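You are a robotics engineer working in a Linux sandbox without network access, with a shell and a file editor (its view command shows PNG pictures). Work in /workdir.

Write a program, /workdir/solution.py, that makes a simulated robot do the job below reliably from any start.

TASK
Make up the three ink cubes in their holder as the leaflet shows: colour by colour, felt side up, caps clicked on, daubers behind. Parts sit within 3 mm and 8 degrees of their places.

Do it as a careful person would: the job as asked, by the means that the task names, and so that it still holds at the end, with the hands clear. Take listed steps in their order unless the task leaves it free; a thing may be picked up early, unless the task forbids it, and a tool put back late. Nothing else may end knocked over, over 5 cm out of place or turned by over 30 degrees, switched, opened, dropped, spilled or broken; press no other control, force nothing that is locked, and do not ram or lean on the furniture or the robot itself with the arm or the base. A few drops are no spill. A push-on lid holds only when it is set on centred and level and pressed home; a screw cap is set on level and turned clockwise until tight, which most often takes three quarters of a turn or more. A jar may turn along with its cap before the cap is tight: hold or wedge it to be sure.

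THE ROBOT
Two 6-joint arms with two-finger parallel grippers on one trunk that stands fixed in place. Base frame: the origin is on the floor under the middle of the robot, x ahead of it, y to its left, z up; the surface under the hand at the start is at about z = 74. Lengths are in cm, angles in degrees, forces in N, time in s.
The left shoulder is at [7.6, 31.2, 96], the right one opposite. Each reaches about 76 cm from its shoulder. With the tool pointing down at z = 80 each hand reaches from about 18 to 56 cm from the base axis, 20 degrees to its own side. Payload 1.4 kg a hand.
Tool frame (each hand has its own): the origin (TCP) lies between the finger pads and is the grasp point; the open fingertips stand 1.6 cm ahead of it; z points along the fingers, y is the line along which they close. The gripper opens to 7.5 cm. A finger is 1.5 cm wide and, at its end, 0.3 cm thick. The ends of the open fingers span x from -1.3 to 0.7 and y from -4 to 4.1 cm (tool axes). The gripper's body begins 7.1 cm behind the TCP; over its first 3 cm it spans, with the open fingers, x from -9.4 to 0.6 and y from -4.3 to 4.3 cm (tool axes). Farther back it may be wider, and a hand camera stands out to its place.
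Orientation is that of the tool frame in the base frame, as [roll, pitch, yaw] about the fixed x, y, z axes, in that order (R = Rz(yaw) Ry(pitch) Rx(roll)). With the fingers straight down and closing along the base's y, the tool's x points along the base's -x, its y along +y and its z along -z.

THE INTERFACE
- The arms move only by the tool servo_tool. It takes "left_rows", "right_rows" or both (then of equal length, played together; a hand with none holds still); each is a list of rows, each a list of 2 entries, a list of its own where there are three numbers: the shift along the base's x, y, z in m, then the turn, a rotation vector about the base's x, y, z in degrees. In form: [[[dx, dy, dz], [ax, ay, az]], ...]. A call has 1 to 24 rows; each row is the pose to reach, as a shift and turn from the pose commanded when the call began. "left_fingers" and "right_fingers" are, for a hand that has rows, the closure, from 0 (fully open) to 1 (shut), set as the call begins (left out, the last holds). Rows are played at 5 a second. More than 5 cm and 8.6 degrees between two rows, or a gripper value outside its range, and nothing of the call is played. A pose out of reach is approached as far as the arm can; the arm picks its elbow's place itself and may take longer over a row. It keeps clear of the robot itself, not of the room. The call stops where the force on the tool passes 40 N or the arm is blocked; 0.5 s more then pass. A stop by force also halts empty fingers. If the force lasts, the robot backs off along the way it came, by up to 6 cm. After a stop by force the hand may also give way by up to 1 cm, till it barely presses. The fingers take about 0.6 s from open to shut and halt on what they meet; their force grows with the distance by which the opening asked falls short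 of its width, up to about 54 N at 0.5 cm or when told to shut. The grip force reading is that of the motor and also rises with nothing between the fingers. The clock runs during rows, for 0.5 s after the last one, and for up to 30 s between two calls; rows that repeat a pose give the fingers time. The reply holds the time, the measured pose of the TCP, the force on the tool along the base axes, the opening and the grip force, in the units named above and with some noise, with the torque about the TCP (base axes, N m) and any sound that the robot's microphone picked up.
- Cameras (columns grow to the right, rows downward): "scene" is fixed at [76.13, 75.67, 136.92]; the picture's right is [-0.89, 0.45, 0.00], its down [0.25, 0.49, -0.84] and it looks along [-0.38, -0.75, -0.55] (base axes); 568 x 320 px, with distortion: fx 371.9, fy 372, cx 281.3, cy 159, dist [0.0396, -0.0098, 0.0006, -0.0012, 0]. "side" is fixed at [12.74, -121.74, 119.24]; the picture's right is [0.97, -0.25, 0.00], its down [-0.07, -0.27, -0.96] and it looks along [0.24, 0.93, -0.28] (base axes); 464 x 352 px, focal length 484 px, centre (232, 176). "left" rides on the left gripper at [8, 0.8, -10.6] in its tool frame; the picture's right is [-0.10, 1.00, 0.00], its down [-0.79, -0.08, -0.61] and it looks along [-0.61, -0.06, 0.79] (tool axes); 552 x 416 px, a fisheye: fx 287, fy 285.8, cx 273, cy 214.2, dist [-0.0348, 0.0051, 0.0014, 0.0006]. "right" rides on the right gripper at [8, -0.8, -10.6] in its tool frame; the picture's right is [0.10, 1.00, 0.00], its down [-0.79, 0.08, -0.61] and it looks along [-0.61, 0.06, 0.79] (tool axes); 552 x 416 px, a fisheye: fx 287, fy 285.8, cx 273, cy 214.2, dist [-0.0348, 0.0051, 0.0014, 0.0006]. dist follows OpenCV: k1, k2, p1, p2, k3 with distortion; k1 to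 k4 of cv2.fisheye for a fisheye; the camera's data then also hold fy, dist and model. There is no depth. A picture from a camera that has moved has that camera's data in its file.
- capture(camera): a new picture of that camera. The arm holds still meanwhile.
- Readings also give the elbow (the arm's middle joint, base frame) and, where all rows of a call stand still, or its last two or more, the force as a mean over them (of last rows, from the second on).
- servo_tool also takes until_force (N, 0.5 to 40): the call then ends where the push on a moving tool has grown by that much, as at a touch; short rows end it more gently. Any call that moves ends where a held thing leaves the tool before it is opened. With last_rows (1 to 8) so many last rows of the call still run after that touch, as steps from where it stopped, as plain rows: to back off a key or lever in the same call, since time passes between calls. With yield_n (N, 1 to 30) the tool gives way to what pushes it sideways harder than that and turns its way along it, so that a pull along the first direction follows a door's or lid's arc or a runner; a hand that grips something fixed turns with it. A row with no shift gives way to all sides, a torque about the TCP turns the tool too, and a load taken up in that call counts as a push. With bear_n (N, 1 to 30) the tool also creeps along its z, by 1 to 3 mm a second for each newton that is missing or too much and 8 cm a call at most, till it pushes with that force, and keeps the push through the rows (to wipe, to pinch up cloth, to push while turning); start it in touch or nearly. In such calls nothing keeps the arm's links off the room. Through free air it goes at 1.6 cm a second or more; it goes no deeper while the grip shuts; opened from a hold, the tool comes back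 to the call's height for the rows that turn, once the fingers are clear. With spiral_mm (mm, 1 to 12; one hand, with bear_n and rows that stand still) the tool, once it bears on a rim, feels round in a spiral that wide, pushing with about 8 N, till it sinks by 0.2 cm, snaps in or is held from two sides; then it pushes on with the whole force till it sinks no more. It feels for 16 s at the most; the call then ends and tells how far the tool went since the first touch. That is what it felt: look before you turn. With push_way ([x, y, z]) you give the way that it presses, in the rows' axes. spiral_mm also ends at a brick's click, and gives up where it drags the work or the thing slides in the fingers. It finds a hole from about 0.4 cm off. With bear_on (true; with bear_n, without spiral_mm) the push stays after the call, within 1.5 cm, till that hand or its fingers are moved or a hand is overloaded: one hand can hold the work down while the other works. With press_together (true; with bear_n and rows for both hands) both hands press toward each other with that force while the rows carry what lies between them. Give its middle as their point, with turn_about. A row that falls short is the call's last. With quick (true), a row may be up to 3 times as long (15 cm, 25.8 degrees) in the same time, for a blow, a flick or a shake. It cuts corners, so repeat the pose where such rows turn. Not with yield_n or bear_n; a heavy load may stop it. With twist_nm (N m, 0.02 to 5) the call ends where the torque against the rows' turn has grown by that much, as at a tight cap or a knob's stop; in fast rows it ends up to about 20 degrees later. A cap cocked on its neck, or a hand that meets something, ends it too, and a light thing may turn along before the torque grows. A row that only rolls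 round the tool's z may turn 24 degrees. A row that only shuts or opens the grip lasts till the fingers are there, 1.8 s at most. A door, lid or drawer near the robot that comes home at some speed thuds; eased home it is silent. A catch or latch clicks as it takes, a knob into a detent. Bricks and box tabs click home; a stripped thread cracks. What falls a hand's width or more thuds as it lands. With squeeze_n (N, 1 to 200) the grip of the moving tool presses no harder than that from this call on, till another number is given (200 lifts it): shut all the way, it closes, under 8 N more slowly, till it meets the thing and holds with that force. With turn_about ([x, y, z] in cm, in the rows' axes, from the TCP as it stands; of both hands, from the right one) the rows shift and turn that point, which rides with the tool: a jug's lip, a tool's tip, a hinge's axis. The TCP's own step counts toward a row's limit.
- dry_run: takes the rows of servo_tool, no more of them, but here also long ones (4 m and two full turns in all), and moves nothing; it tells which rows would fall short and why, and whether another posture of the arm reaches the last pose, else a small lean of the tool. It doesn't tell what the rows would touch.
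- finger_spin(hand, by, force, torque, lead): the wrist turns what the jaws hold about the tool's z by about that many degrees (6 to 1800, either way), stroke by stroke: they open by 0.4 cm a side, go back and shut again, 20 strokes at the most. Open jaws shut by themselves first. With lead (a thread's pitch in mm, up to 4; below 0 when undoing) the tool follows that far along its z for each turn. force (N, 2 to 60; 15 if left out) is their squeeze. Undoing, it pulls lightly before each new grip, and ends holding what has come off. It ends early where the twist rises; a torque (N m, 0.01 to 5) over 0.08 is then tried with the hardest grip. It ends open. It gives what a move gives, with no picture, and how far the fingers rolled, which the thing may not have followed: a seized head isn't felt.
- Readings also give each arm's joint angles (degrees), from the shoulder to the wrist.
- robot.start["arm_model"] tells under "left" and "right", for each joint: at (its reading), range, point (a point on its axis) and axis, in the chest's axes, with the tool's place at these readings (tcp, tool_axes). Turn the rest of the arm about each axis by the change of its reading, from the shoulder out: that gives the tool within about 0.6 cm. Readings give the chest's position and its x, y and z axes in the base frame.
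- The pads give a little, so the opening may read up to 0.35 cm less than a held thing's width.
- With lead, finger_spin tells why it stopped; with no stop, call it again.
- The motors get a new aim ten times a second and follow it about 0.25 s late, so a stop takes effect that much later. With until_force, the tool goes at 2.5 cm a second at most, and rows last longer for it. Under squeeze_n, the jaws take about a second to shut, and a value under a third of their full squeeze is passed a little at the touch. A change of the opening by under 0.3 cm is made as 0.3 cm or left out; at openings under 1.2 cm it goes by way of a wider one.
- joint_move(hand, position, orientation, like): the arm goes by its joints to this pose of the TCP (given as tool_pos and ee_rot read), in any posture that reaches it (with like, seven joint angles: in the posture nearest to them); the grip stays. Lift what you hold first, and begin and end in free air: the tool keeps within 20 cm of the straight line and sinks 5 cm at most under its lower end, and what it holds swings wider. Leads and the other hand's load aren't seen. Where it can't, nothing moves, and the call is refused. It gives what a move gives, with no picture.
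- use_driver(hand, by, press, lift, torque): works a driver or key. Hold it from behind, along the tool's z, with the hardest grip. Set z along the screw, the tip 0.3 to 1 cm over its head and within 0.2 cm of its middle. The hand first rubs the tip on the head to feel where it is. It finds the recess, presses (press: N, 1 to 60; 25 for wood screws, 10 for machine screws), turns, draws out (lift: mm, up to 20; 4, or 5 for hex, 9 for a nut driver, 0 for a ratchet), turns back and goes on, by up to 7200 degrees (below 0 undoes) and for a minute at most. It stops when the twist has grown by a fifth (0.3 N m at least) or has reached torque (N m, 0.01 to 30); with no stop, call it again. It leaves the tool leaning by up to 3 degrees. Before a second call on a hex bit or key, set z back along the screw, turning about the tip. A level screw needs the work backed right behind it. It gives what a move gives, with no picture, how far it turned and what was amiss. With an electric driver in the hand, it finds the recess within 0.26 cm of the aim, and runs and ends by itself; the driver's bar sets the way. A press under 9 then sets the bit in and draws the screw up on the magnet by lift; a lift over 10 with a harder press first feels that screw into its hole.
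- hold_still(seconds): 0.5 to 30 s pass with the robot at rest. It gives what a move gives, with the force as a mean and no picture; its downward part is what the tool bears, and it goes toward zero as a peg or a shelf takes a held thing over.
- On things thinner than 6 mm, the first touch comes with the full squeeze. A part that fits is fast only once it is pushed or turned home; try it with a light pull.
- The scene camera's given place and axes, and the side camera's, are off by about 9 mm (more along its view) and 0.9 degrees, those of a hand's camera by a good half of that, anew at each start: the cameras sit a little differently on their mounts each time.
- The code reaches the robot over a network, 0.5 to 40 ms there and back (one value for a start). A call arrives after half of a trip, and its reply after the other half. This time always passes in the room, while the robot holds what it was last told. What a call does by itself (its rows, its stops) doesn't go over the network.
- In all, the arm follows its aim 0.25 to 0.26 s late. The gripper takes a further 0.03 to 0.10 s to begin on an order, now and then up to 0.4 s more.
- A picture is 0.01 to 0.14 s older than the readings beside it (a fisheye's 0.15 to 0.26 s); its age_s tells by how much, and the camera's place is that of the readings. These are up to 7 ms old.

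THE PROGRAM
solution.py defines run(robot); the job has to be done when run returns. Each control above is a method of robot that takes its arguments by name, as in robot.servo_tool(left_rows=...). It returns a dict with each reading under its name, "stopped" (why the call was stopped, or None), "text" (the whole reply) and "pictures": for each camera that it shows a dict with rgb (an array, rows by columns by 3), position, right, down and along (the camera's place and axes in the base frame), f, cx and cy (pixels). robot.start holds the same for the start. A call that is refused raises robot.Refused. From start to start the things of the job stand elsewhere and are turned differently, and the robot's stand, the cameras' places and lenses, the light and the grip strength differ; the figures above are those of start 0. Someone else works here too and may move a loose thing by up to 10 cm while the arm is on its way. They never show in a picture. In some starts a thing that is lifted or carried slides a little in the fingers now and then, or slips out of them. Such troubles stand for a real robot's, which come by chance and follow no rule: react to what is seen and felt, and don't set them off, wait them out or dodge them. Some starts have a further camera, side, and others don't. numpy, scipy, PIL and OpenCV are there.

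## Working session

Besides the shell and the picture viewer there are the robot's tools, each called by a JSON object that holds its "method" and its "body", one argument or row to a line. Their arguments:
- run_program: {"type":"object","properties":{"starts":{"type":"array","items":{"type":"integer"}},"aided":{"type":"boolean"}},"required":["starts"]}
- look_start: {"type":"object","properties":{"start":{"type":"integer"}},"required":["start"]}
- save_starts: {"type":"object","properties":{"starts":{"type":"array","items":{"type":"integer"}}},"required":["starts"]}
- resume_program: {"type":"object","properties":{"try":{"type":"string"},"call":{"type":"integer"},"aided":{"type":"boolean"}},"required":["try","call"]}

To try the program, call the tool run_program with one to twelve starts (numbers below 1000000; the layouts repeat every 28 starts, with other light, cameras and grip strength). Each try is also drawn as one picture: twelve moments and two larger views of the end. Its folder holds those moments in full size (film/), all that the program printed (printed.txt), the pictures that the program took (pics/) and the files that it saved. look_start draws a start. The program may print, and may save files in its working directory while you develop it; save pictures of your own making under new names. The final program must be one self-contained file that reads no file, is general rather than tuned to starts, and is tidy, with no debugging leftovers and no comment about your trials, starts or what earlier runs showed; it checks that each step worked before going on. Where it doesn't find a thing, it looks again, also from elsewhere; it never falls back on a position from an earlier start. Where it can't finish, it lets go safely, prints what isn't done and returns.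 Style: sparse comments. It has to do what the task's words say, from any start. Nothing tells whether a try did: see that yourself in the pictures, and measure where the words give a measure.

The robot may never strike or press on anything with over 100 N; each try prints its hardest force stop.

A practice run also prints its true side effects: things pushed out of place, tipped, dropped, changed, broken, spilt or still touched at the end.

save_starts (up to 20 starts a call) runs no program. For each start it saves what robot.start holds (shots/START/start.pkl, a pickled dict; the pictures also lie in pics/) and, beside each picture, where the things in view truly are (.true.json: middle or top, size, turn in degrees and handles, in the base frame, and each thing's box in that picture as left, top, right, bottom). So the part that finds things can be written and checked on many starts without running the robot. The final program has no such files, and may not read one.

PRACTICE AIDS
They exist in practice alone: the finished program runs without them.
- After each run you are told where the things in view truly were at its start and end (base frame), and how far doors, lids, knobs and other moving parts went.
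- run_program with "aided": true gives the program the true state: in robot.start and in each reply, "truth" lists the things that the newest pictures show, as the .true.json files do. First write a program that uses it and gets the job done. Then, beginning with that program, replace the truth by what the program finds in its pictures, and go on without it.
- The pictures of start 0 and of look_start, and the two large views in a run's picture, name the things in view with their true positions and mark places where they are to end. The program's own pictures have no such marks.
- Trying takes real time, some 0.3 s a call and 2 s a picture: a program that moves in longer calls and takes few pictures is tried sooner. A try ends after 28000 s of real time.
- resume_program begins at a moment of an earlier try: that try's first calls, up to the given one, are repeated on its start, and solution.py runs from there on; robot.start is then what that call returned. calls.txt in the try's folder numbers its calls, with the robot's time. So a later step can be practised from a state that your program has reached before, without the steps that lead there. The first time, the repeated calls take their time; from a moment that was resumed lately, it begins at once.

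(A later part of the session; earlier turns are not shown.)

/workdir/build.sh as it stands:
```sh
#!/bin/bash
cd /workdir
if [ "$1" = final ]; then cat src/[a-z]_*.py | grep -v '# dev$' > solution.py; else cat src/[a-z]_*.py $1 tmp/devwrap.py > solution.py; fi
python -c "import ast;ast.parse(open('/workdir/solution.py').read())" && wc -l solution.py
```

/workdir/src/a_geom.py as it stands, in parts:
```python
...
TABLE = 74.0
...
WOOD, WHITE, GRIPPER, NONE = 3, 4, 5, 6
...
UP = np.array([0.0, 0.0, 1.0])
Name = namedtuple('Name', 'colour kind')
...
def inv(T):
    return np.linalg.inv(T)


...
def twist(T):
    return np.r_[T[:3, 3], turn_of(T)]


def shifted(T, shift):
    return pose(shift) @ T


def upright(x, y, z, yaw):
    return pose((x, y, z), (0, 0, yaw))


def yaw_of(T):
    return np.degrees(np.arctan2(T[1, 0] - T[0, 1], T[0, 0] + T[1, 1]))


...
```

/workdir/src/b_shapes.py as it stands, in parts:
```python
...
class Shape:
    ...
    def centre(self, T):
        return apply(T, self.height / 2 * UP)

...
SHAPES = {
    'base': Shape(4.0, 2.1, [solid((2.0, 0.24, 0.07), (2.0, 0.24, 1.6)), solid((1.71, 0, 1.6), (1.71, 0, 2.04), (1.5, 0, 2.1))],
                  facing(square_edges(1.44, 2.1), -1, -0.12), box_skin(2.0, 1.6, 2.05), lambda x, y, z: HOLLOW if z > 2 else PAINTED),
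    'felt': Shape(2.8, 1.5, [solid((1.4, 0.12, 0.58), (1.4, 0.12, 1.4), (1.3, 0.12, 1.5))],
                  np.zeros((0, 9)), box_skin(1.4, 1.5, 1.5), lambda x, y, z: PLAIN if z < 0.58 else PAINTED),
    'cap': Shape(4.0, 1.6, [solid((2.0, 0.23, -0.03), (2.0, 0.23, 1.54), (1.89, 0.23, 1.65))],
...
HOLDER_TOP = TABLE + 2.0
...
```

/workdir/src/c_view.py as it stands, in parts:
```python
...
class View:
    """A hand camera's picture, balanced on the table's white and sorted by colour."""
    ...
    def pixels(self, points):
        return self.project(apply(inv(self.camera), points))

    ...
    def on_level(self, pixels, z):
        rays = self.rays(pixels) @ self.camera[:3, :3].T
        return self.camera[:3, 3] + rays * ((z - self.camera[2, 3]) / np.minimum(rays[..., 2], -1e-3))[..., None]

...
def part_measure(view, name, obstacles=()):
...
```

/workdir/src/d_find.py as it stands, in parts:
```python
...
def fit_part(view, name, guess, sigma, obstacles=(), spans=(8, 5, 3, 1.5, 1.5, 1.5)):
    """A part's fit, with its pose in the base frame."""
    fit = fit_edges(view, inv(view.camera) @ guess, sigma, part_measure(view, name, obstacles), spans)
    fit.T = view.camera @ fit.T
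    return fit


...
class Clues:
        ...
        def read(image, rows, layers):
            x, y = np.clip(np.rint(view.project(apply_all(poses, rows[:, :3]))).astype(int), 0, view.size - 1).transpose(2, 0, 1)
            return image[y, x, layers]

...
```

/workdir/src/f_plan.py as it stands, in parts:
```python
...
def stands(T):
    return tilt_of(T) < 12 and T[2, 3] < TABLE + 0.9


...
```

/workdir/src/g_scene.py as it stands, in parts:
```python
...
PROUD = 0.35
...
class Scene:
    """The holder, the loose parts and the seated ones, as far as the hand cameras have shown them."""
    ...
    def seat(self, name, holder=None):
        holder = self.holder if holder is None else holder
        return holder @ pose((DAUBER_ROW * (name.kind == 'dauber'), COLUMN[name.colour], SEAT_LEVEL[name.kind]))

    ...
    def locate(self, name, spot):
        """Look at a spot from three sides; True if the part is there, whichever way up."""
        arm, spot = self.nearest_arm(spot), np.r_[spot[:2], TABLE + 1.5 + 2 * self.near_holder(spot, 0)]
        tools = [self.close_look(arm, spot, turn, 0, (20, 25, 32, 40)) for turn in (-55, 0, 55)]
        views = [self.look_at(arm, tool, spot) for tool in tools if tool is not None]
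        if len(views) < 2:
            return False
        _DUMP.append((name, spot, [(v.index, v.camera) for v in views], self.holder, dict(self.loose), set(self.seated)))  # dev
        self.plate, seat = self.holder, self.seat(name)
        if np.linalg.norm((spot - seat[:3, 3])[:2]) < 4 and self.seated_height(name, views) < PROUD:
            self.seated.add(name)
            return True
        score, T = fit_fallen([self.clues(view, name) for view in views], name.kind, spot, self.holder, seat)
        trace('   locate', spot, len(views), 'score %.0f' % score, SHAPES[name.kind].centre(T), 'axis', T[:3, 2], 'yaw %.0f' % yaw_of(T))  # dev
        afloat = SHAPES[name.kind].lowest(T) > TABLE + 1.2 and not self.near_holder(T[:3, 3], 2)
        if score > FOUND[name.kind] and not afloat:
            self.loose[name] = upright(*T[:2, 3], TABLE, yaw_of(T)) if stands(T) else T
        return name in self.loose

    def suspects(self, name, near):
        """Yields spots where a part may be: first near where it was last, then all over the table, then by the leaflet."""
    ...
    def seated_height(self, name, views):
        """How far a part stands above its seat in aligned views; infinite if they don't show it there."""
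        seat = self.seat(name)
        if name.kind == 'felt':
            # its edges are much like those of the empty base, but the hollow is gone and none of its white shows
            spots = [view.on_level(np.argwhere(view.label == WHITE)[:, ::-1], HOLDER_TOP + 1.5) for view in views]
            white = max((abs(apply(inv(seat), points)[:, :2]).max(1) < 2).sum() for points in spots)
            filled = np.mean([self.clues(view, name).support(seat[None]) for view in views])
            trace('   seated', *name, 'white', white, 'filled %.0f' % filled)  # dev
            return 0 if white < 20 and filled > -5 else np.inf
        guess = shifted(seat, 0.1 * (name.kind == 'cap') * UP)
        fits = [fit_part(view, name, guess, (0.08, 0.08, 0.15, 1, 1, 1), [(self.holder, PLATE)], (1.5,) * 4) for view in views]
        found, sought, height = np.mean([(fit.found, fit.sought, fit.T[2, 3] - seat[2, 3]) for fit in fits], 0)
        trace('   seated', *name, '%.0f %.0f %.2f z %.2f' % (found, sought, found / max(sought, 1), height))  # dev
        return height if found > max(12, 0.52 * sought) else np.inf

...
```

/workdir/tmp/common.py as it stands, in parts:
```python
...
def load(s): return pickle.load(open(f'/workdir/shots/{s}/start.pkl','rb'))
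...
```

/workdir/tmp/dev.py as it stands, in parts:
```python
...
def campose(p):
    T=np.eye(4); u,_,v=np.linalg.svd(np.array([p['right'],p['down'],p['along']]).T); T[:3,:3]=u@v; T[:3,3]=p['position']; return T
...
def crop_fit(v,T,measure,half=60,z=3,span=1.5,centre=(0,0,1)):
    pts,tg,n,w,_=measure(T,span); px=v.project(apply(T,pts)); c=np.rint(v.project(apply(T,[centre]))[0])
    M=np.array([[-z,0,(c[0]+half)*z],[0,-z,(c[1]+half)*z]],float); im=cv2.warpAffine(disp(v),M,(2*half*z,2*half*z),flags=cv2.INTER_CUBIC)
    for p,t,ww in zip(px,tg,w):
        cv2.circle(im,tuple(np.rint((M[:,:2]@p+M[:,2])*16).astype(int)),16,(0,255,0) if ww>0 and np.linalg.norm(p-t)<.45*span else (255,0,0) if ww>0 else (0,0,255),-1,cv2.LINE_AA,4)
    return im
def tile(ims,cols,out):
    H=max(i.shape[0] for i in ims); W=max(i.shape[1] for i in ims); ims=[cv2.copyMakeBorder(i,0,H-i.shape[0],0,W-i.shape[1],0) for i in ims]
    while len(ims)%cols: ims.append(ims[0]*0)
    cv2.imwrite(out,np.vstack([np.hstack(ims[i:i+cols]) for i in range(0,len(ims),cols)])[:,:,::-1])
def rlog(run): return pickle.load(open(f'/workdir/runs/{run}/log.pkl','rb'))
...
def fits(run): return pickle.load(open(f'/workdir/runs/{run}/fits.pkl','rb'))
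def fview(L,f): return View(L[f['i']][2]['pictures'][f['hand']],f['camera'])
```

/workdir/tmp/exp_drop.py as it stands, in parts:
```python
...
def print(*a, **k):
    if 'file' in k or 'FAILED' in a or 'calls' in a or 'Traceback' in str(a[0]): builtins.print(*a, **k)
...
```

View /workdir/tmp/a.png

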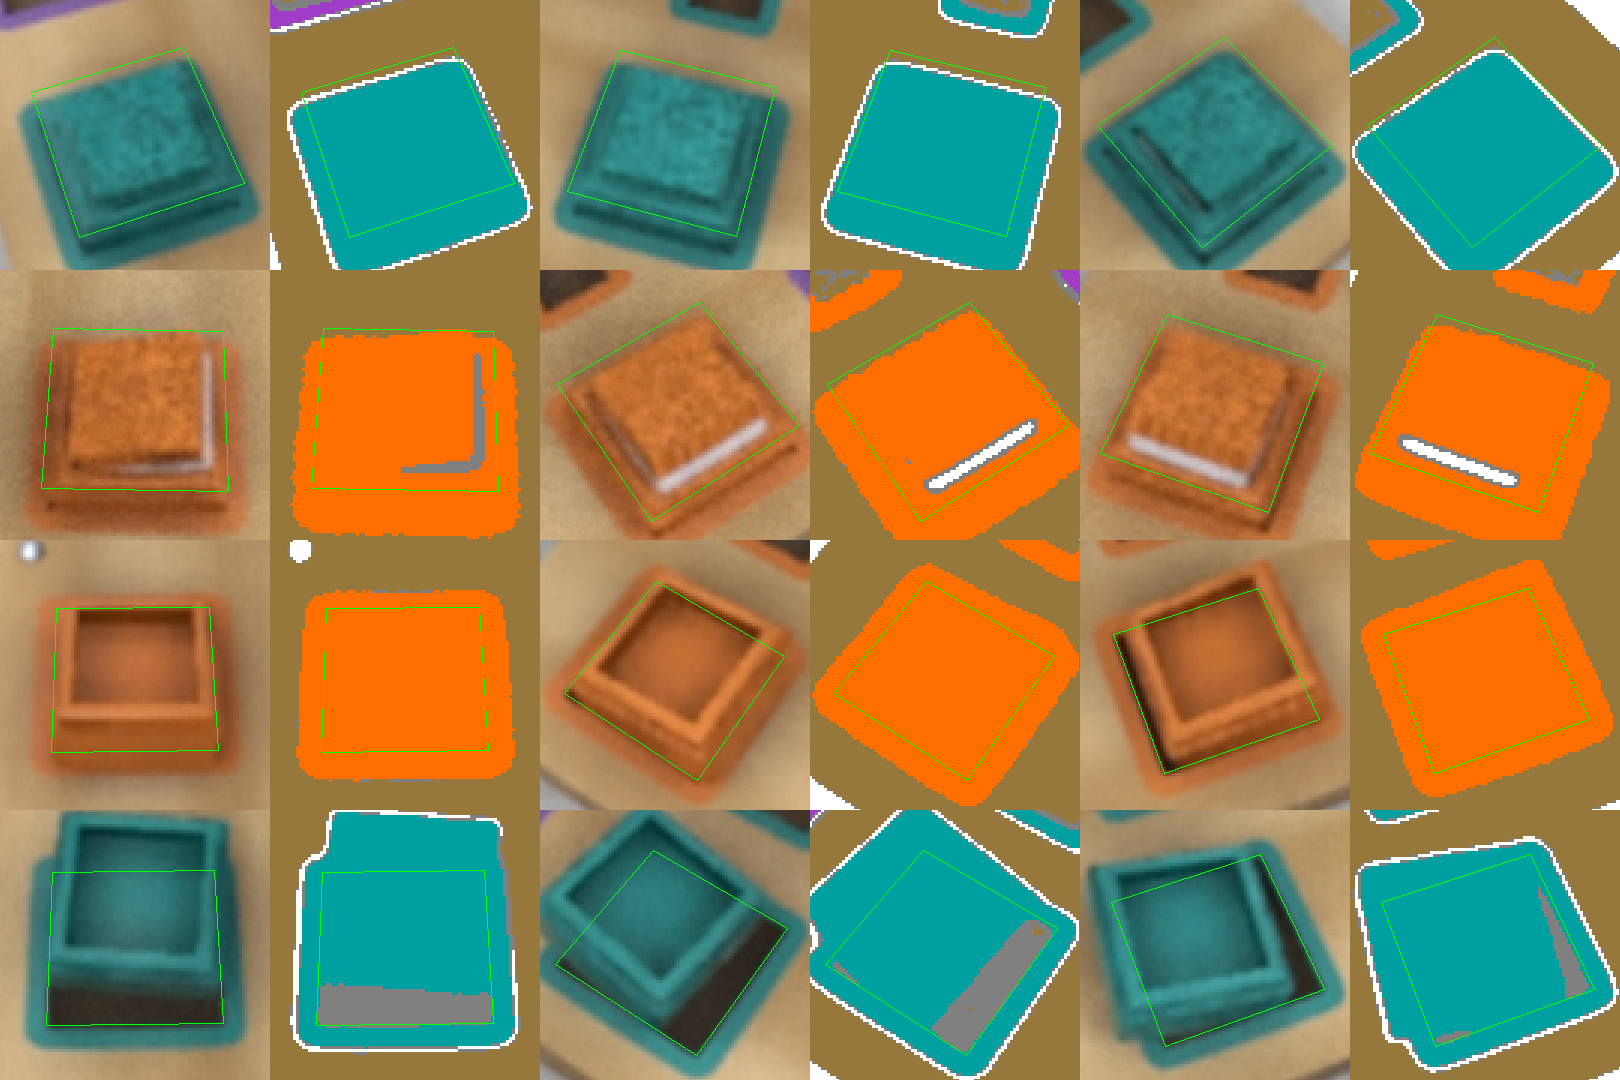

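```bash
cd /workdir; python - <<'E'
p='src/g_scene.py'; s=open(p).read()
s=s.replace("""        if np.linalg.norm((spot - seat[:3, 3])[:2]) < 4 and self.seated_height(name, views) < PROUD:
            self.seated.add(name)
""","""        height = self.seated_height(name, views) if np.linalg.norm((spot - seat[:3, 3])[:2]) < 4 else np.inf
        if height < PROUD:
            self.seated.add(name)
""")
s=s.replace("""            self.loose[name] = upright(*T[:2, 3], TABLE, yaw_of(T)) if stands(T) else T
""","""            self.loose[name] = upright(*T[:2, 3], TABLE, yaw_of(T)) if stands(T) else T
        elif height < np.inf:
            self.loose[name] = shifted(seat, height * UP)
""")
s=s.replace("""            spots = [view.on_level(np.argwhere(view.label == WHITE)[:, ::-1], HOLDER_TOP + 1.5) for view in views]
""","""            masks = [(view.label == WHITE) & ~ndimage.maximum_filter(view.label == WOOD, 7) for view in views]
            spots = [view.on_level(np.argwhere(mask)[:, ::-1], HOLDER_TOP + 1.5) for view, mask in zip(views, masks)]
""")
s=s.replace("""            return 0 if white < 20 and filled > -5 else np.inf
""","""            return np.inf if filled < -5 else 0.5 * (white > 20)
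""")
open(p,'w').write(s)
E
cd tmp; cat > sh.py <<'E'
from dev import *
import dev
D=pickle.load(open('ds.pkl','rb'))
TR=[]
dev.trace=lambda *a,**k: TR.append(' '.join(map(str,a[1:])))
for k,d in enumerate(D):
    if not d['truth'] or d['name'][1]!='felt': continue
    sc=Scene([]); sc.holder=sc.plate=d['holder']; sc.loose={Name(*k):v for k,v in d['loose'].items()}; sc.seated={Name(*k) for k in d['seated']}
    name=Name(*d['name']); S=sc.seat(name); t=d['truth']
    if np.linalg.norm((d['spot']-S[:3,3])[:2])>4: continue
    del TR[:]
    h=sc.seated_height(name,[View(p,c) for p,c in d['pics']])
    print(k,h,TR[0],np.round(t['centre']-SHAPES['felt'].centre(S),1),t['tilt'])
E
python sh.py
```

```text
8 inf teal felt white 0 filled -12 [ -5.7 -10.3  -2.7] 180
9 inf teal felt white 0 filled -14 [ -5.7 -10.3  -2.7] 180
63 0.5 orange felt white 135 filled 2 [-0.3  0.   0.4] 16
97 0.0 teal felt white 0 filled 3 [-0.   0.1  0. ] 0
98 inf purple felt white 4 filled -20 [ 0.2 -2.8 -0.7] 0
128 inf teal felt white 68 filled -12 [-1.8  0.1  0.8] 5
130 inf purple felt white 0 filled -12 [-11.5   6.2  -2. ] 90
131 inf purple felt white 0 filled -12 [-11.5   6.2  -2. ] 90
186 0.0 orange felt white 0 filled 2 [-0.4  0.3  0. ] 0
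214 0.0 teal felt white 0 filled 1 [-0.1  0.2  0. ] 0
219 0.0 purple felt white 0 filled 4 [-0.2  0.1  0. ] 0
220 inf orange felt white 0 filled -13 [-0.4  4.4 -0.7] 0
```

```bash
cd /workdir; ./build.sh; cat tmp/tr.sh
```

```text
1809 solution.py
#!/bin/bash
# tr.sh RUN... : the unusual lines of a trace
for r in "$@"; do echo "== $r"; grep -v '^\.' /workdir/runs/$r/trace.txt | grep -E 'TROUBLE|!!|DOUBT|noted|gap|unsettled|drag|SLID|survey|sight |holder |Error|File|set down' | grep -v 'heard: snap' | cut -c1-170; done
```

{"method": "run_program", "body": {
  "starts": [21,5,6,9,3,7],
  "aided": true
}}

```text
start 21: the program ran to its end; ended at 1261 s after 600 calls; force stops 0; side effects: none; picture: runs/028_start21/film.png
truly, at the start (base frame, cm): orange cube base middle [76.4, -28.7, 75.0], turned 116.0 degrees; orange felt insert middle [24.1, -22.4, 74.7], turned 150.0 degrees; orange ink dauber middle [52.9, 10.4, 76.4], turned -101.0 degrees; purple cube base middle [39.2, 0.7, 75.0], turned 75.0 degrees; purple felt insert middle [39.5, 19.0, 74.7], turned 18.0 degrees; purple ink dauber middle [41.9, -36.1, 76.4], turned -128.0 degrees; teal cube base middle [61.4, 29.0, 75.0], turned -172.0 degrees; teal felt insert middle [59.4, 1.7, 74.7], turned -167.0 degrees; teal ink dauber middle [65.2, -17.0, 76.4], turned -116.0 degrees; orange cube cap middle [33.5, 16.9, 74.8], turned 61.0 degrees; purple cube cap middle [42.6, -25.0, 74.8], turned -100.0 degrees; teal cube cap middle [58.5, 11.0, 74.8], turned -30.0 degrees
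truly, at the end (base frame, cm): orange cube base middle [76.4, -28.7, 75.0], turned 116.0 degrees; orange felt insert middle [46.2, 3.1, 76.0], turned -91.0 degrees; orange ink dauber middle [52.9, 10.4, 76.4], turned -101.0 degrees; purple cube base middle [46.8, -5.0, 76.4], turned 0.0 degrees; purple felt insert middle [46.8, -5.0, 77.4], turned -1.0 degrees; purple ink dauber middle [41.9, -36.1, 76.4], turned -128.0 degrees; teal cube base middle [46.8, -12.6, 76.4], turned 0.0 degrees; teal felt insert middle [46.8, -12.5, 77.4], turned -179.0 degrees; teal ink dauber middle [65.2, -17.0, 76.4], turned -116.0 degrees; orange cube cap middle [33.5, 16.9, 74.8], turned 61.0 degrees; purple cube cap middle [42.6, -25.0, 74.8], turned -100.0 degrees; teal cube cap middle [58.5, 11.0, 74.8], turned -30.0 degrees
purple base: stopped in row 4 (right hand): the held thing left the tool; the commanded pose is now the measured one
purple base: the grip has to be planned anew
orange base: it is not where it was
orange felt: the grip missed
orange felt: it lies out of reach
orange felt: it lies out of reach
orange felt: it lies out of reach
orange felt: it lies out of reach
orange felt: it lies out of reach
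orange felt: it lies out of reach
orange felt: it lies out of reach
Not done: orange felt, teal cap, purple cap, orange cap, teal dauber, purple dauber, orange dauber
calls 601 pics 162 cpu 123

start 5: the program ran to its end; ended at 862 s after 498 calls; force stops 0; side effects: none; picture: runs/028_start5/film.png
truly, at the start (base frame, cm): orange cube base middle [40.2, -13.5, 75.0], turned 119.0 degrees; orange felt insert middle [61.2, -25.5, 74.7], turned 76.0 degrees; orange ink dauber middle [60.6, 1.2, 76.4], turned -95.0 degrees; purple cube base middle [53.6, 6.5, 75.0], turned -47.0 degrees; purple felt insert middle [61.4, -18.4, 74.7], turned -155.0 degrees; purple ink dauber middle [49.9, -47.6, 76.4], turned -60.0 degrees; teal cube base middle [32.5, -12.5, 75.0], turned 42.0 degrees; teal felt insert middle [38.8, -27.2, 74.7], turned 114.0 degrees; teal ink dauber middle [53.7, -37.7, 76.4], turned -89.0 degrees; orange cube cap middle [37.0, 1.1, 74.8], turned -119.0 degrees; purple cube cap middle [40.9, -37.0, 74.8], turned -72.0 degrees; teal cube cap middle [55.1, 13.8, 74.8], turned 109.0 degrees
truly, at the end (base frame, cm): orange cube base middle [46.8, -7.5, 76.3], turned 90.0 degrees; orange felt insert middle [46.8, -7.5, 77.4], turned 90.0 degrees; orange ink dauber middle [52.6, -7.6, 77.7], turned -159.0 degrees; purple cube base middle [46.7, -15.0, 76.3], turned -90.0 degrees; purple felt insert middle [46.7, -14.9, 77.4], turned -180.0 degrees; purple ink dauber middle [52.6, -15.0, 77.7], turned -30.0 degrees; teal cube base middle [46.7, -22.5, 76.3], turned 0.0 degrees; teal felt insert middle [46.8, -22.5, 77.4], turned 90.0 degrees; teal ink dauber middle [52.6, -22.6, 77.7], turned -74.0 degrees;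 orange cube cap middle [46.8, -7.5, 77.7], turned 180.0 degrees; purple cube cap middle [46.7, -15.0, 77.7], turned -90.0 degrees; teal cube cap middle [46.7, -22.5, 77.7], turned 0.0 degrees
orange dauber: something is in the way
calls 499 pics 123 cpu 36

start 6: the program ran to its end; ended at 888 s after 521 calls; force stops 0; side effects: none; picture: runs/028_start6/film.png
truly, at the start (base frame, cm): orange cube base middle [57.2, -40.0, 75.0], turned 91.0 degrees; orange felt insert middle [69.7, -41.1, 74.7], turned 180.0 degrees; orange ink dauber middle [55.2, 12.1, 76.4], turned -80.0 degrees; purple cube base middle [43.7, -18.7, 75.0], turned 69.0 degrees; purple felt insert middle [64.3, -14.9, 74.7], turned -123.0 degrees; purple ink dauber middle [47.6, -42.4, 76.4], turned -98.0 degrees; teal cube base middle [47.6, 4.3, 75.0], turned -127.0 degrees; teal felt insert middle [62.1, -24.8, 74.7], turned -166.0 degrees; teal ink dauber middle [62.1, -34.6, 76.4], turned -67.0 degrees; orange cube cap middle [38.9, 1.0, 74.8], turned -77.0 degrees; purple cube cap middle [51.8, -30.2, 74.8], turned -89.0 degrees; teal cube cap middle [58.0, 18.2, 74.8], turned -88.0 degrees
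truly, at the end (base frame, cm): orange cube base middle [51.8, -7.6, 76.3], turned 90.0 degrees; orange felt insert middle [51.8, -7.6, 77.4], turned 180.0 degrees; orange ink dauber middle [57.6, -7.5, 77.7], turned -156.0 degrees; purple cube base middle [51.7, -15.0, 76.3], turned 90.0 degrees; purple felt insert middle [51.7, -15.0, 77.4], turned 180.0 degrees; purple ink dauber middle [57.6, -15.1, 77.7], turned -83.0 degrees; teal cube base middle [51.8, -22.5, 76.3], turned -180.0 degrees; teal felt insert middle [51.8, -22.5, 77.4], turned -179.0 degrees; teal ink dauber middle [57.6, -22.5, 77.7], turned -67.0 degrees; orange cube cap middle [51.8, -7.6, 77.7], turned -90.0 degrees; purple cube cap middle [51.7, -15.0, 77.7], turned 0.0 degrees; teal cube cap middle [51.8, -22.5, 77.7], turned 90.0 degrees
calls 522 pics 119 cpu 33

start 9: the program ran to its end; ended at 790 s after 434 calls; force stops 0; side effects: none; picture: runs/028_start9/film.png
truly, at the start (base frame, cm): orange cube base middle [51.9, -40.3, 75.0], turned 144.0 degrees; orange felt insert middle [62.0, -18.5, 74.7], turned -47.0 degrees; orange ink dauber middle [52.7, 25.4, 76.4], turned 173.0 degrees; purple cube base middle [24.9, 20.5, 75.0], turned 0.0 degrees; purple felt insert middle [57.9, 5.1, 74.7], turned 84.0 degrees; purple ink dauber middle [31.8, -18.4, 76.4], turned -85.0 degrees; teal cube base middle [40.9, 13.2, 75.0], turned 50.0 degrees; teal felt insert middle [31.2, -4.8, 74.7], turned 24.0 degrees; teal ink dauber middle [53.4, -20.9, 76.4], turned -68.0 degrees; orange cube cap middle [48.2, 31.6, 74.8], turned -93.0 degrees; purple cube cap middle [45.7, -22.6, 74.8], turned -86.0 degrees; teal cube cap middle [58.4, 30.9, 74.8],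 turned 75.0 degrees
truly, at the end (base frame, cm): orange cube base middle [46.8, 7.5, 76.3], turned -180.0 degrees; orange felt insert middle [46.8, 7.4, 77.4], turned -90.0 degrees; orange ink dauber middle [52.6, 7.5, 77.7], turned 172.0 degrees; purple cube base middle [46.8, 0.0, 76.3], turned 90.0 degrees; purple felt insert middle [46.8, 0.0, 77.4], turned 90.0 degrees; purple ink dauber middle [52.6, 0.0, 77.7], turned -40.0 degrees; teal cube base middle [46.8, -7.6, 76.3], turned 90.0 degrees; teal felt insert middle [46.8, -7.5, 77.4], turned 0.0 degrees; teal ink dauber middle [52.6, -7.6, 77.7], turned -82.0 degrees; orange cube cap middle [46.8, 7.5, 77.7], turned -90.0 degrees; purple cube cap middle [46.8, 0.0, 77.7], turned -90.0 degrees; teal cube cap middle [46.8, -7.6, 77.7], turned 91.0 degrees
calls 435 pics 103 cpu 29

start 3: the program ran to its end; ended at 861 s after 506 calls; force stops 0; side effects: none; picture: runs/028_start3/film.png
truly, at the start (base frame, cm): orange cube base middle [63.6, -19.6, 75.0], turned -53.0 degrees; orange felt insert middle [61.2, 1.3, 74.7], turned 166.0 degrees; orange ink dauber middle [66.9, 41.7, 76.4], turned 94.0 degrees; purple cube base middle [42.4, 32.8, 75.0], turned -123.0 degrees; purple felt insert middle [40.3, 44.8, 74.7], turned -135.0 degrees; purple ink dauber middle [47.0, -7.4, 76.4], turned -72.0 degrees; teal cube base middle [41.3, 23.3, 75.0], turned 145.0 degrees; teal felt insert middle [66.5, -1.7, 74.7], turned -129.0 degrees; teal ink dauber middle [45.1, 15.2, 76.4], turned 103.0 degrees; orange cube cap middle [51.1, 38.6, 74.8], turned -91.0 degrees; purple cube cap middle [45.9, 7.0, 74.8], turned -75.0 degrees; teal cube cap middle [62.4, 47.7, 74.8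], turned 178.0 degrees
truly, at the end (base frame, cm): orange cube base middle [51.8, 27.4, 76.3], turned 0.0 degrees; orange felt insert middle [51.8, 27.4, 77.4], turned -180.0 degrees; orange ink dauber middle [57.6, 27.5, 77.7], turned 64.0 degrees; purple cube base middle [51.8, 19.9, 76.3], turned -90.0 degrees; purple felt insert middle [51.9, 20.0, 77.4], turned 180.0 degrees; purple ink dauber middle [57.6, 20.0, 77.7], turned -27.0 degrees; teal cube base middle [51.8, 12.5, 76.3], turned 180.0 degrees; teal felt insert middle [51.7, 12.5, 77.4], turned -90.0 degrees; teal ink dauber middle [57.6, 12.5, 77.7], turned 118.0 degrees; orange cube cap middle [51.8, 27.4, 77.7], turned -90.0 degrees; purple cube cap middle [51.8, 19.9, 77.7], turned -90.0 degrees; teal cube cap middle [51.8, 12.5, 77.7], turned 180.0 degrees
calls 507 pics 123 cpu 30

start 7: the program ran to its end; ended at 1000 s after 562 calls; force stops 0; side effects: none; picture: runs/028_start7/film.png
truly, at the start (base frame, cm): orange cube base middle [52.3, -46.3, 75.0], turned -156.0 degrees; orange felt insert middle [69.9, -41.0, 74.7], turned -64.0 degrees; orange ink dauber middle [45.4, 4.3, 76.4], turned -109.0 degrees; purple cube base middle [76.6, 17.8, 75.0], turned 9.0 degrees; purple felt insert middle [51.8, 23.6, 74.7], turned -149.0 degrees; purple ink dauber middle [52.9, -33.7, 76.4], turned -69.0 degrees; teal cube base middle [41.9, 12.7, 75.0], turned 35.0 degrees; teal felt insert middle [53.2, -39.9, 74.7], turned 99.0 degrees; teal ink dauber middle [57.1, -30.7, 76.4], turned -96.0 degrees; orange cube cap middle [37.8, 3.9, 74.8], turned -144.0 degrees; purple cube cap middle [43.0, -25.4, 74.8], turned -93.0 degrees; teal cube cap middle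 [66.9, 16.9, 74.8], turned 66.0 degrees
truly, at the end (base frame, cm): orange cube base middle [51.8, -2.5, 76.3], turned -90.0 degrees; orange felt insert middle [51.8, -2.5, 77.4], turned -90.0 degrees; orange ink dauber middle [57.6, -2.6, 77.7], turned -139.0 degrees; purple cube base middle [51.8, -10.0, 76.3], turned 90.0 degrees; purple felt insert middle [51.7, -9.9, 77.4], turned 0.0 degrees; purple ink dauber middle [57.6, -10.0, 77.7], turned -69.0 degrees; teal cube base middle [51.7, -17.5, 76.3], turned 0.0 degrees; teal felt insert middle [51.8, -17.5, 77.4], turned 90.0 degrees; teal ink dauber middle [57.6, -17.6, 77.7], turned -97.0 degrees; orange cube cap middle [51.8, -2.5, 77.7], turned -180.0 degrees; purple cube cap middle [51.8, -10.0, 77.7], turned -90.0 degrees; teal cube cap middle [51.7, -17.5, 77.7], turned -90.0 degrees
calls 563 pics 130 cpu 33
```

```bash
cd /workdir; awk '/orange base/{f=1} /teal felt/{f=0} f' runs/028_start21/trace.txt | cut -c1-200 | head -60; echo; for r in 21 5 6 9 3 7; do echo == $r; grep -E 'seated|DOUBT' runs/028_start$r/trace.txt | awk '{printf "%s %s %s %s %s %s | ", substr($3,1,1),$4,$7,$8,$9,($2=="DOUBT"?"DOUBT":"")} END{print ""}'; done
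```

```text
  169 orange base
  169   drag right [ 76.20 -28.89  74.00]
. 170       gap 0.10 0.11
. 171       gap 0.28 0.30
. 173    sight 29 29 [ 0.29 -0.36 -0.18  0.16  0.20  8.20] z 73.82
  173    by [-3.00 -0.04  0.00] [ 75.01 -29.17  76.31] pitch 42
. 175       gap 0.53 0.71
. 176       gap 0.36 0.35
  177    sight 37 54 [ 0.34 -0.10 -0.63  0.05 -0.03 -0.27] z 73.19
  177   TROUBLE it is not where it was
. 179       gap 0.20 0.05
. 181       gap 0.23 0.45
  182    strays None
. 184       gap 0.21 0.46
  185    strays [52.55  0.95 53.41  3.00 47.59 -0.05 48.01  3.72]
. 186       gap 0.10 0.10
. 188       gap 0.17 0.35
. 189       gap 0.33 0.17
. 190    holder 234 234 [-0.13 -0.31 -0.10  0.04  0.42 -0.13]
. 191       gap 0.25 0.41
. 192       gap 0.28 0.51
. 193       gap 0.03 0.56
. 194    holder 251 251 [-0.00 -0.05 -0.12  0.11  0.09  0.01]
. 195       gap 0.42 0.47
. 196       gap 0.21 0.37
. 197       gap 0.23 0.31
. 198    holder 264 265 [-0.02  0.18 -0.05  0.15 -0.02 -0.05]
  198       fits -29/126 -29/138 -32/53 -36/90 -38/90 -38/90
  198    locate [52.55  0.95 77.50] 3 score -29 [52.44  3.20 77.11] axis [-0.46  0.66 -0.59] yaw 83
  199       gap 0.72 0.71
. 201       gap 0.08 0.42
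. 203       gap 0.46 0.37
. 204       gap 0.25 0.43
. 205    holder 232 239 [-0.19  0.25  0.08  0.16  0.18  0.11]
. 206       gap 0.39 0.36
. 207       gap 0.10 0.37
. 208       gap 0.23 0.28
. 209    holder 282 282 [-0.01  0.14  0.02  0.18 -0.02  0.00]
. 210       gap 0.27 0.14
. 211       gap 0.20 0.18
. 212       gap 0.04 0.23
. 213    holder 255 255 [ 0.03 -0.03  0.03  0.07 -0.05  0.06]
  213    seated orange base 18 25 0.74 z -0.19

== 21
t base 0.71 z 0.08  | p base 0.69 z 0.09  | o base 0.74 z -0.19  | t felt filled 4   | p felt filled 1   | o felt filled -14   |      DOUBT | o felt filled -14   | 
== 5
t base 0.36 z 0.01  |      DOUBT | t base 0.69 z -0.02  | p base 0.82 z 0.06  | o base 0.79 z 0.05  | t felt filled 6   | p felt filled -1   | o felt filled -1   | t cap 0.90 z 0.13  | t cap 0.87 z 0.06  | p cap 0.89 z 0.07  | p cap 0.76 z 0.04  | o cap 0.89 z 0.11  | o cap 0.76 z 0.02  | t dauber 0.94 z 0.02  | p dauber 0.97 z 0.00  | o dauber 0.65 z 0.04  | t cap 0.83 z 0.01  | t dauber 0.87 z 0.03  | p cap 0.61 z 0.06  | p dauber 0.93 z 0.02  | o cap 0.77 z -0.03  | o dauber 0.62 z -0.00  | 
== 6
t base 0.71 z 0.04  | p base 0.59 z 0.07  | o base 0.74 z 0.08  | t felt filled 1   | p felt filled 6   | o felt filled -3   | t cap 0.86 z 0.11  | t cap 0.93 z 0.04  | p cap 0.82 z 0.10  | p cap 0.77 z 0.06  | o cap 0.89 z 0.14  | o cap 0.73 z 0.01  | t dauber 0.98 z 0.01  | p dauber 0.98 z -0.01  | o dauber 0.80 z 0.05  | t cap 0.87 z 0.00  | t dauber 1.00 z 0.02  | p cap 0.69 z 0.04  | p dauber 0.97 z 0.00  | o cap 0.79 z 0.00  | o dauber 0.70 z 0.03  | 
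== 9
t base 0.66 z 0.01  | p base 0.62 z 0.03  | o base 0.70 z 0.00  | t felt filled 5   | p felt filled -4   | o felt filled -3   | t cap 0.94 z 0.11  | t cap 0.78 z 0.06  | p cap 0.83 z 0.11  | p cap 0.77 z 0.08  | o cap 0.82 z 0.09  | o cap 0.73 z 0.00  | t dauber 0.97 z 0.02  | p dauber 0.95 z -0.01  | o dauber 0.71 z -0.02  | t cap 0.76 z 0.13  | t dauber 0.97 z 0.01  | p cap 0.73 z 0.06  | p dauber 0.97 z 0.02  | o cap 0.70 z -0.05  | o dauber 0.67 z -0.01  | 
== 3
t base 0.70 z 0.02  | p base 0.56 z 0.04  | o base 0.71 z 0.04  | t felt filled 1   | p felt filled 6   | o felt filled 5   | t cap 0.92 z 0.12  | t cap 0.78 z 0.03  | p cap 0.80 z 0.08  | p cap 0.81 z 0.01  | o cap 0.86 z 0.08  | o cap 0.81 z -0.04  | t dauber 1.00 z 0.03  | p dauber 0.98 z 0.02  | o dauber 0.77 z 0.05  | t cap 0.73 z 0.07  | t dauber 0.91 z 0.03  | p cap 0.58 z 0.02  | p dauber 0.97 z 0.00  | o cap 0.81 z -0.12  | o dauber 0.62 z -0.01  | 
== 7
t base 0.77 z 0.06  | p base 0.70 z 0.01  | o base 0.54 z -0.10  | t felt filled 4   | p felt filled 7   | o felt filled -2   | t cap 0.85 z 0.13  | t cap 0.81 z 0.06  | p cap 0.85 z 0.12  | p cap 0.84 z 0.09  | o cap 0.85 z 0.13  | o cap 0.82 z 0.07  | t dauber 1.00 z -0.03  | p dauber 0.95 z 0.02  | o dauber 0.89 z 0.03  | t cap 0.74 z 0.08  | t dauber 0.97 z 0.02  | p cap 0.82 z 0.06  | p dauber 0.90 z 0.04  | o cap 0.81 z 0.05  | o dauber 0.79 z -0.02  | 
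```

```bash
cd /workdir/tmp; cat pics.py; python pics.py 028_start21 "(76.4,-28.7,75)" 172 3 3
```

```text
# pics.py RUN i j k [lab]: crops round a world point (or the holder), raw pictures
from dev import *
run=sys.argv[1]; P=np.array(eval(sys.argv[2]),float); L=rlog(run); ims=[]; half=70; z=2.6
caps=[i for i,l in enumerate(L) if l[0]=='capture' and i>=int(sys.argv[3])][:int(sys.argv[4])]
for i in caps:
    pic=list(L[i][2]['pictures'].values())[0]; v=View(pic,campose(pic)); c=v.pixels(P)
    M=np.array([[-z,0,(c[0]+half)*z],[0,-z,(c[1]+half)*z]],float)
    for src in (disp(v),showlab(v))[:1+('lab' in sys.argv)]:
        im=cv2.warpAffine(src,M,(int(2*half*z),)*2,flags=cv2.INTER_CUBIC); cv2.putText(im,str(i),(5,25),0,.8,(255,255,0),2); ims.append(im)
tile(ims,int(sys.argv[5]),'a.png')
```

View /workdir/tmp/a.png

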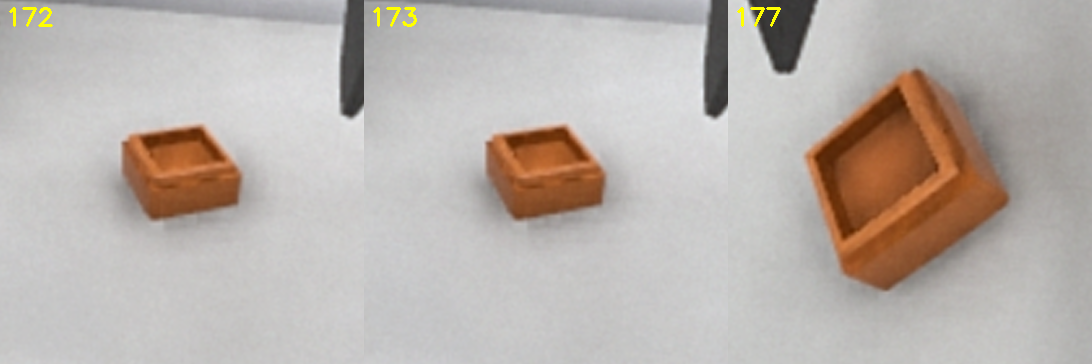

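```bash
cd /workdir/tmp; cat replay.py | head -40; grep -h 'sight ' ../runs/0{19,2}*/trace.txt | awk '{for(i=1;i<=NF;i++) if($i=="sight"){printf "%.1f\n", $(i+1)/($(i+2)+1e-9)}}' | sort | uniq -c
```

```text
# replay a logged run through the solution.py stored with it, collecting the fits it made
import sys,pickle,io,contextlib
def replay(run):
    src=open(f'/workdir/runs/{run}/solution.py').read(); src=src[:src.index('import pickle, time, traceback')]
    G={'trace':lambda *a,**k:None}; exec(compile(src,'old','exec'),G); L=pickle.load(open(f'/workdir/runs/{run}/log.pkl','rb'))
    class Fake:
        start=L[0][2]; i=0
        class Refused(Exception): pass
        def __getattr__(s,n):
            def f(**k):
                Fake.i+=1; assert L[Fake.i][0]==n,(Fake.i,n); return L[Fake.i][2]
            return f
    F=[]; V={}; look=G['Arm'].look
    def plain(x):
        if type(x).__name__=='Name': return tuple(x)
        return x
    def look2(self):
        v=look(self); v.index=Fake.i; v.tool=self.tool; v.hand=self.hand; v.width=self.width
        sc=jobs[0].scene
        V[Fake.i]=dict(i=Fake.i,hand=self.hand,camera=v.camera.copy(),tool=v.tool,holder=None if sc.holder is None else sc.holder.copy(),loose={tuple(n):T.copy() for n,T in sc.loose.items()},seated=[tuple(n) for n in sc.seated],errors=self.errors.copy()); return v
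    G['Arm'].look=look2
    for fn in ('fit_part','fit_holder'):
        def wrap(fn=fn,f=G[fn]):
            def g(view,*a,**k):
                r=f(view,*a,**k)
                F.append(dict(fn=fn,by=sys._getframe(1).f_code.co_name,i=view.index,camera=view.camera.copy(),tool=view.tool,hand=view.hand,width=view.width,args=[plain(x) for x in a],kw=k,T=r.T.copy(),found=r.found,sought=r.sought)); return r
            G[fn]=g
        wrap()
    jobs=[]; init=G['Job'].__init__
    def init2(s,r): jobs.append(s); init(s,r)
    G['Job'].__init__=init2
    with contextlib.redirect_stdout(io.StringIO()):
        try: G['run'](Fake())
        except Exception as e: print(repr(e),file=sys.stderr)
    pickle.dump(F,open(f'/workdir/runs/{run}/fits.pkl','wb')); pickle.dump(V,open(f'/workdir/runs/{run}/views.pkl','wb')); return F,jobs[0]
if __name__=='__main__':
    for run in sys.argv[1:]:
        F,job=replay(run); print(run,len(F))
        for a in job.arms: print(a.errors.round(2).tolist())
      5 0.0
      2 0.6
      4 0.7
     28 0.8
    257 0.9
   1171 1.0
```

```bash
cd /workdir/tmp; sed -i "s/G={'trace':lambda \*a,\*\*k:None}/G={'trace':lambda *a,**k:None,'_LOG':[0],'_TRACE':[],'_DUMP':[]}/" replay.py; python replay.py 028_start21; cat > v2.py <<'E'
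from dev import *
run='028_start21'; L=rlog(run); F=[f for f in fits(run) if f['i']==177 and f['fn']=='fit_part']
ims=[]
for f in F:
    v=fview(L,f); name=Name(*f['args'][0]); g=f['args'][1]
    print(f['found'],f['sought'],twist(g),twist(f['T']))
    for sig in ((0.7,0.7,0.6,0.6,0.6,8),(0.7,0.7,0.6,2,2,8),(1,1,1,4,4,8)):
        fit=fit_part(v,name,g,sig,f['args'][3],f['args'][4]); print('  ',sig,fit.found,fit.sought,twist(inv(g)@fit.T))
        ims.append(crop_fit(v,inv(v.camera)@fit.T,part_measure(v,name)))
tile(ims,3,'a.png')
E
python v2.py; grep -h 'sight ' ../runs/0{19,2}*/trace.txt | awk '{for(i=1;i<=NF;i++) if($i=="sight" && $(i+1)/($(i+2)+1e-9)<0.8) print}' | head -30
```

```text
028_start21 178
[-0.0, -1.2, 0.53, -3.24, -0.41, -3.58, 1.24, -0.38, 0.7, -0.84, 0.06, 0.69, -0.52, 0.35, 0.39, -1.14, 0.14, 0.1]
[-0.12, -1.26, 0.55, 0.39, -0.38, 2.44, 0.85, -0.31, 0.64, 0.0, -0.26, 0.06, 0.16, 0.01, 0.14, 0.26, -0.36, -0.38]
36 54 [ 76.34 -28.73  74.     0.     0.    30.  ] [ 76.91 -29.08  73.21   0.12   0.02  25.85]
   (0.7, 0.7, 0.6, 0.6, 0.6, 8) 36 54 [ 0.32 -0.59 -0.79  0.12 -0.01 -4.15]
   (0.7, 0.7, 0.6, 2, 2, 8) 60 61 [ 0.04 -0.23 -0.26  0.39  0.26 -4.1 ]
   (1, 1, 1, 4, 4, 8) 56 61 [ 0.05 -0.21 -0.25  0.79 -0.18 -3.88]
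37 54 [ 76.58 -29.15  73.82   0.     0.    26.2 ] [ 76.93 -29.08  73.19   0.06  -0.02  25.93]
   (0.7, 0.7, 0.6, 0.6, 0.6, 8) 37 54 [ 0.34 -0.1  -0.63  0.05 -0.03 -0.27]
   (0.7, 0.7, 0.6, 2, 2, 8) 56 61 [ 0.03  0.27 -0.08  0.62 -0.04 -0.2 ]
   (1, 1, 1, 4, 4, 8) 33 51 [ 0.31 -0.05 -0.59  0.89  0.14 -0.46]
  553    sight 43 55 [ 0.05  0.02 -0.03 -0.67  0.39 -0.62] z 74.47
   94    sight 0 70 [-0.00  0.00  0.00  0.00  0.00 -0.00] z 74.12
  162    sight 0 44 [ 0.00  0.00  0.00  0.00 -0.00 -0.00] z 74.00
  216    sight 22 28 [-0.32  0.39 -0.20 -0.01  0.01 -3.26] z 73.80
  169    sight 0 41 [ 0.00 -0.00  0.00 -0.00 -0.00 -0.00] z 74.00
  140    sight 0 72 [0.00 0.00 0.00 0.00 0.00 0.00] z 73.83
   89    sight 0 45 [-0.00  0.00  0.00 -0.00  0.00  0.00] z 74.00
  106    sight 48 69 [-0.04  0.34  0.22 -0.02  0.05 90.18] z 74.22
   67    sight 50 69 [ 0.15  0.20  0.03 -0.17  0.04  0.91] z 74.03
   68    sight 53 69 [ 0.12  0.18  0.09 -0.08 -0.04  0.47] z 74.09
  913    sight 46 59 [ 0.03 -0.05 -0.00 -0.13  0.11 -1.22] z 73.97
   67    sight 53 69 [ 0.08  0.18  0.12 -0.15  0.03  0.66] z 74.12
  235    sight 41 58 [0.32 0.15 0.17 0.05 0.03 0.90] z 74.17
  237    sight 43 67 [ 0.15  0.10 -0.07 -0.00  0.04  0.10] z 74.10
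 1693    sight 39 50 [-0.01 -0.19  0.02  0.42 -0.02  2.16] z 74.02
   68    sight 38 60 [0.24 0.23 0.15 0.01 0.04 6.33] z 74.15
  177    sight 37 54 [ 0.34 -0.10 -0.63  0.05 -0.03 -0.27] z 73.19
```

View /workdir/tmp/a.png

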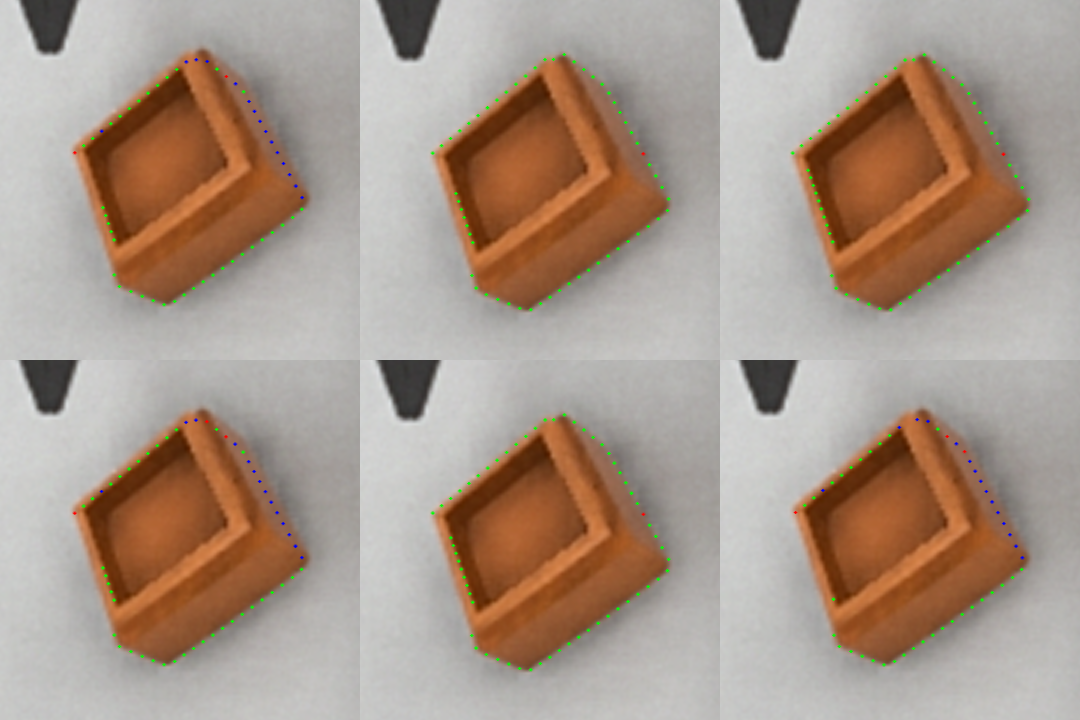

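```bash
cd /workdir/tmp; cat > v3.py <<'E'
from dev import *
run='028_start21'; L=rlog(run); F=[f for f in fits(run) if f['i']==177 and f['fn']=='fit_part']
v=fview(L,F[0]); rgb=(v.light**(1/2.2)).astype(np.float32)
hsv=cv2.cvtColor(cv2.GaussianBlur(rgb,(0,0),.6),cv2.COLOR_RGB2HSV)
c=np.rint(v.pixels(F[0]['T'][:3,3]+UP)).astype(int)
for dx in range(-34,-12,2): print(dx,hsv[c[1]+12,c[0]+dx],v.label[c[1]+12,c[0]+dx])
# how much of the wood would change label
import glob
for r in sorted(glob.glob('../runs/02[1-8]_start*'))[::3]:
    try: L=rlog(r.split('/')[-1])
    except Exception: continue
    caps=[l for l in L if l[0]=='capture'][12:60:4]; a=b=0
    for l in caps:
        pic=list(l[2]['pictures'].values())[0]; v=View(pic,campose(pic)); rgb=(v.light**(1/2.2)).astype(np.float32)
        h,s,val=cv2.split(cv2.cvtColor(cv2.GaussianBlur(rgb,(0,0),.6),cv2.COLOR_RGB2HSV))
        new=(h>10)&(h<26)&(s>.3)&(s*val>.15)&(v.label!=2)
        far=new&~ndimage.maximum_filter(v.label==2,5); a+=new.sum(); b+=far.sum()
    print(r[-12:],a//len(caps),b//len(caps),end=' | ')
E
python v3.py
```

```text
-34 [19.67  0.23  0.58] 6
-32 [20.17  0.38  0.63] 6
-30 [20.31  0.45  0.66] 6
-28 [21.44  0.48  0.69] 2
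-26 [21.54  0.61  0.64] 2
-24 [23.31  0.74  0.6 ] 2
-22 [23.89  0.77  0.63] 2
-20 [23.74  0.72  0.76] 2
-18 [24.26  0.69  0.86] 2
-16 [23.83  0.67  0.87] 2
-14 [23.67  0.67  0.8 ] 2
/022_start16 326 145 | /022_start19 382 166 | s/023_start0 331 88 | /023_start23 439 150 | /023_start26 323 148 | /024_start23 542 172 | /026_start10 400 159 | s/026_start2 407 154 | /027_start25 448 155 | s/028_start3 367 110 | s/028_start7 271 123 | 
```

```bash
cd /workdir/tmp; sed -i 's/new=(h>10)&(h<26)&(s>.3)/new=(h>10)\&(h<23)\&(s>.33)/; /^for dx/d' v3.py; python v3.py
```

```text
/022_start16 122 25 | /022_start19 163 26 | s/023_start0 142 20 | /023_start23 170 26 | /023_start26 114 22 | /024_start23 198 27 | /026_start10 185 30 | s/026_start2 186 40 | /027_start25 217 27 | s/028_start3 162 16 | s/028_start7 106 22 | 
```

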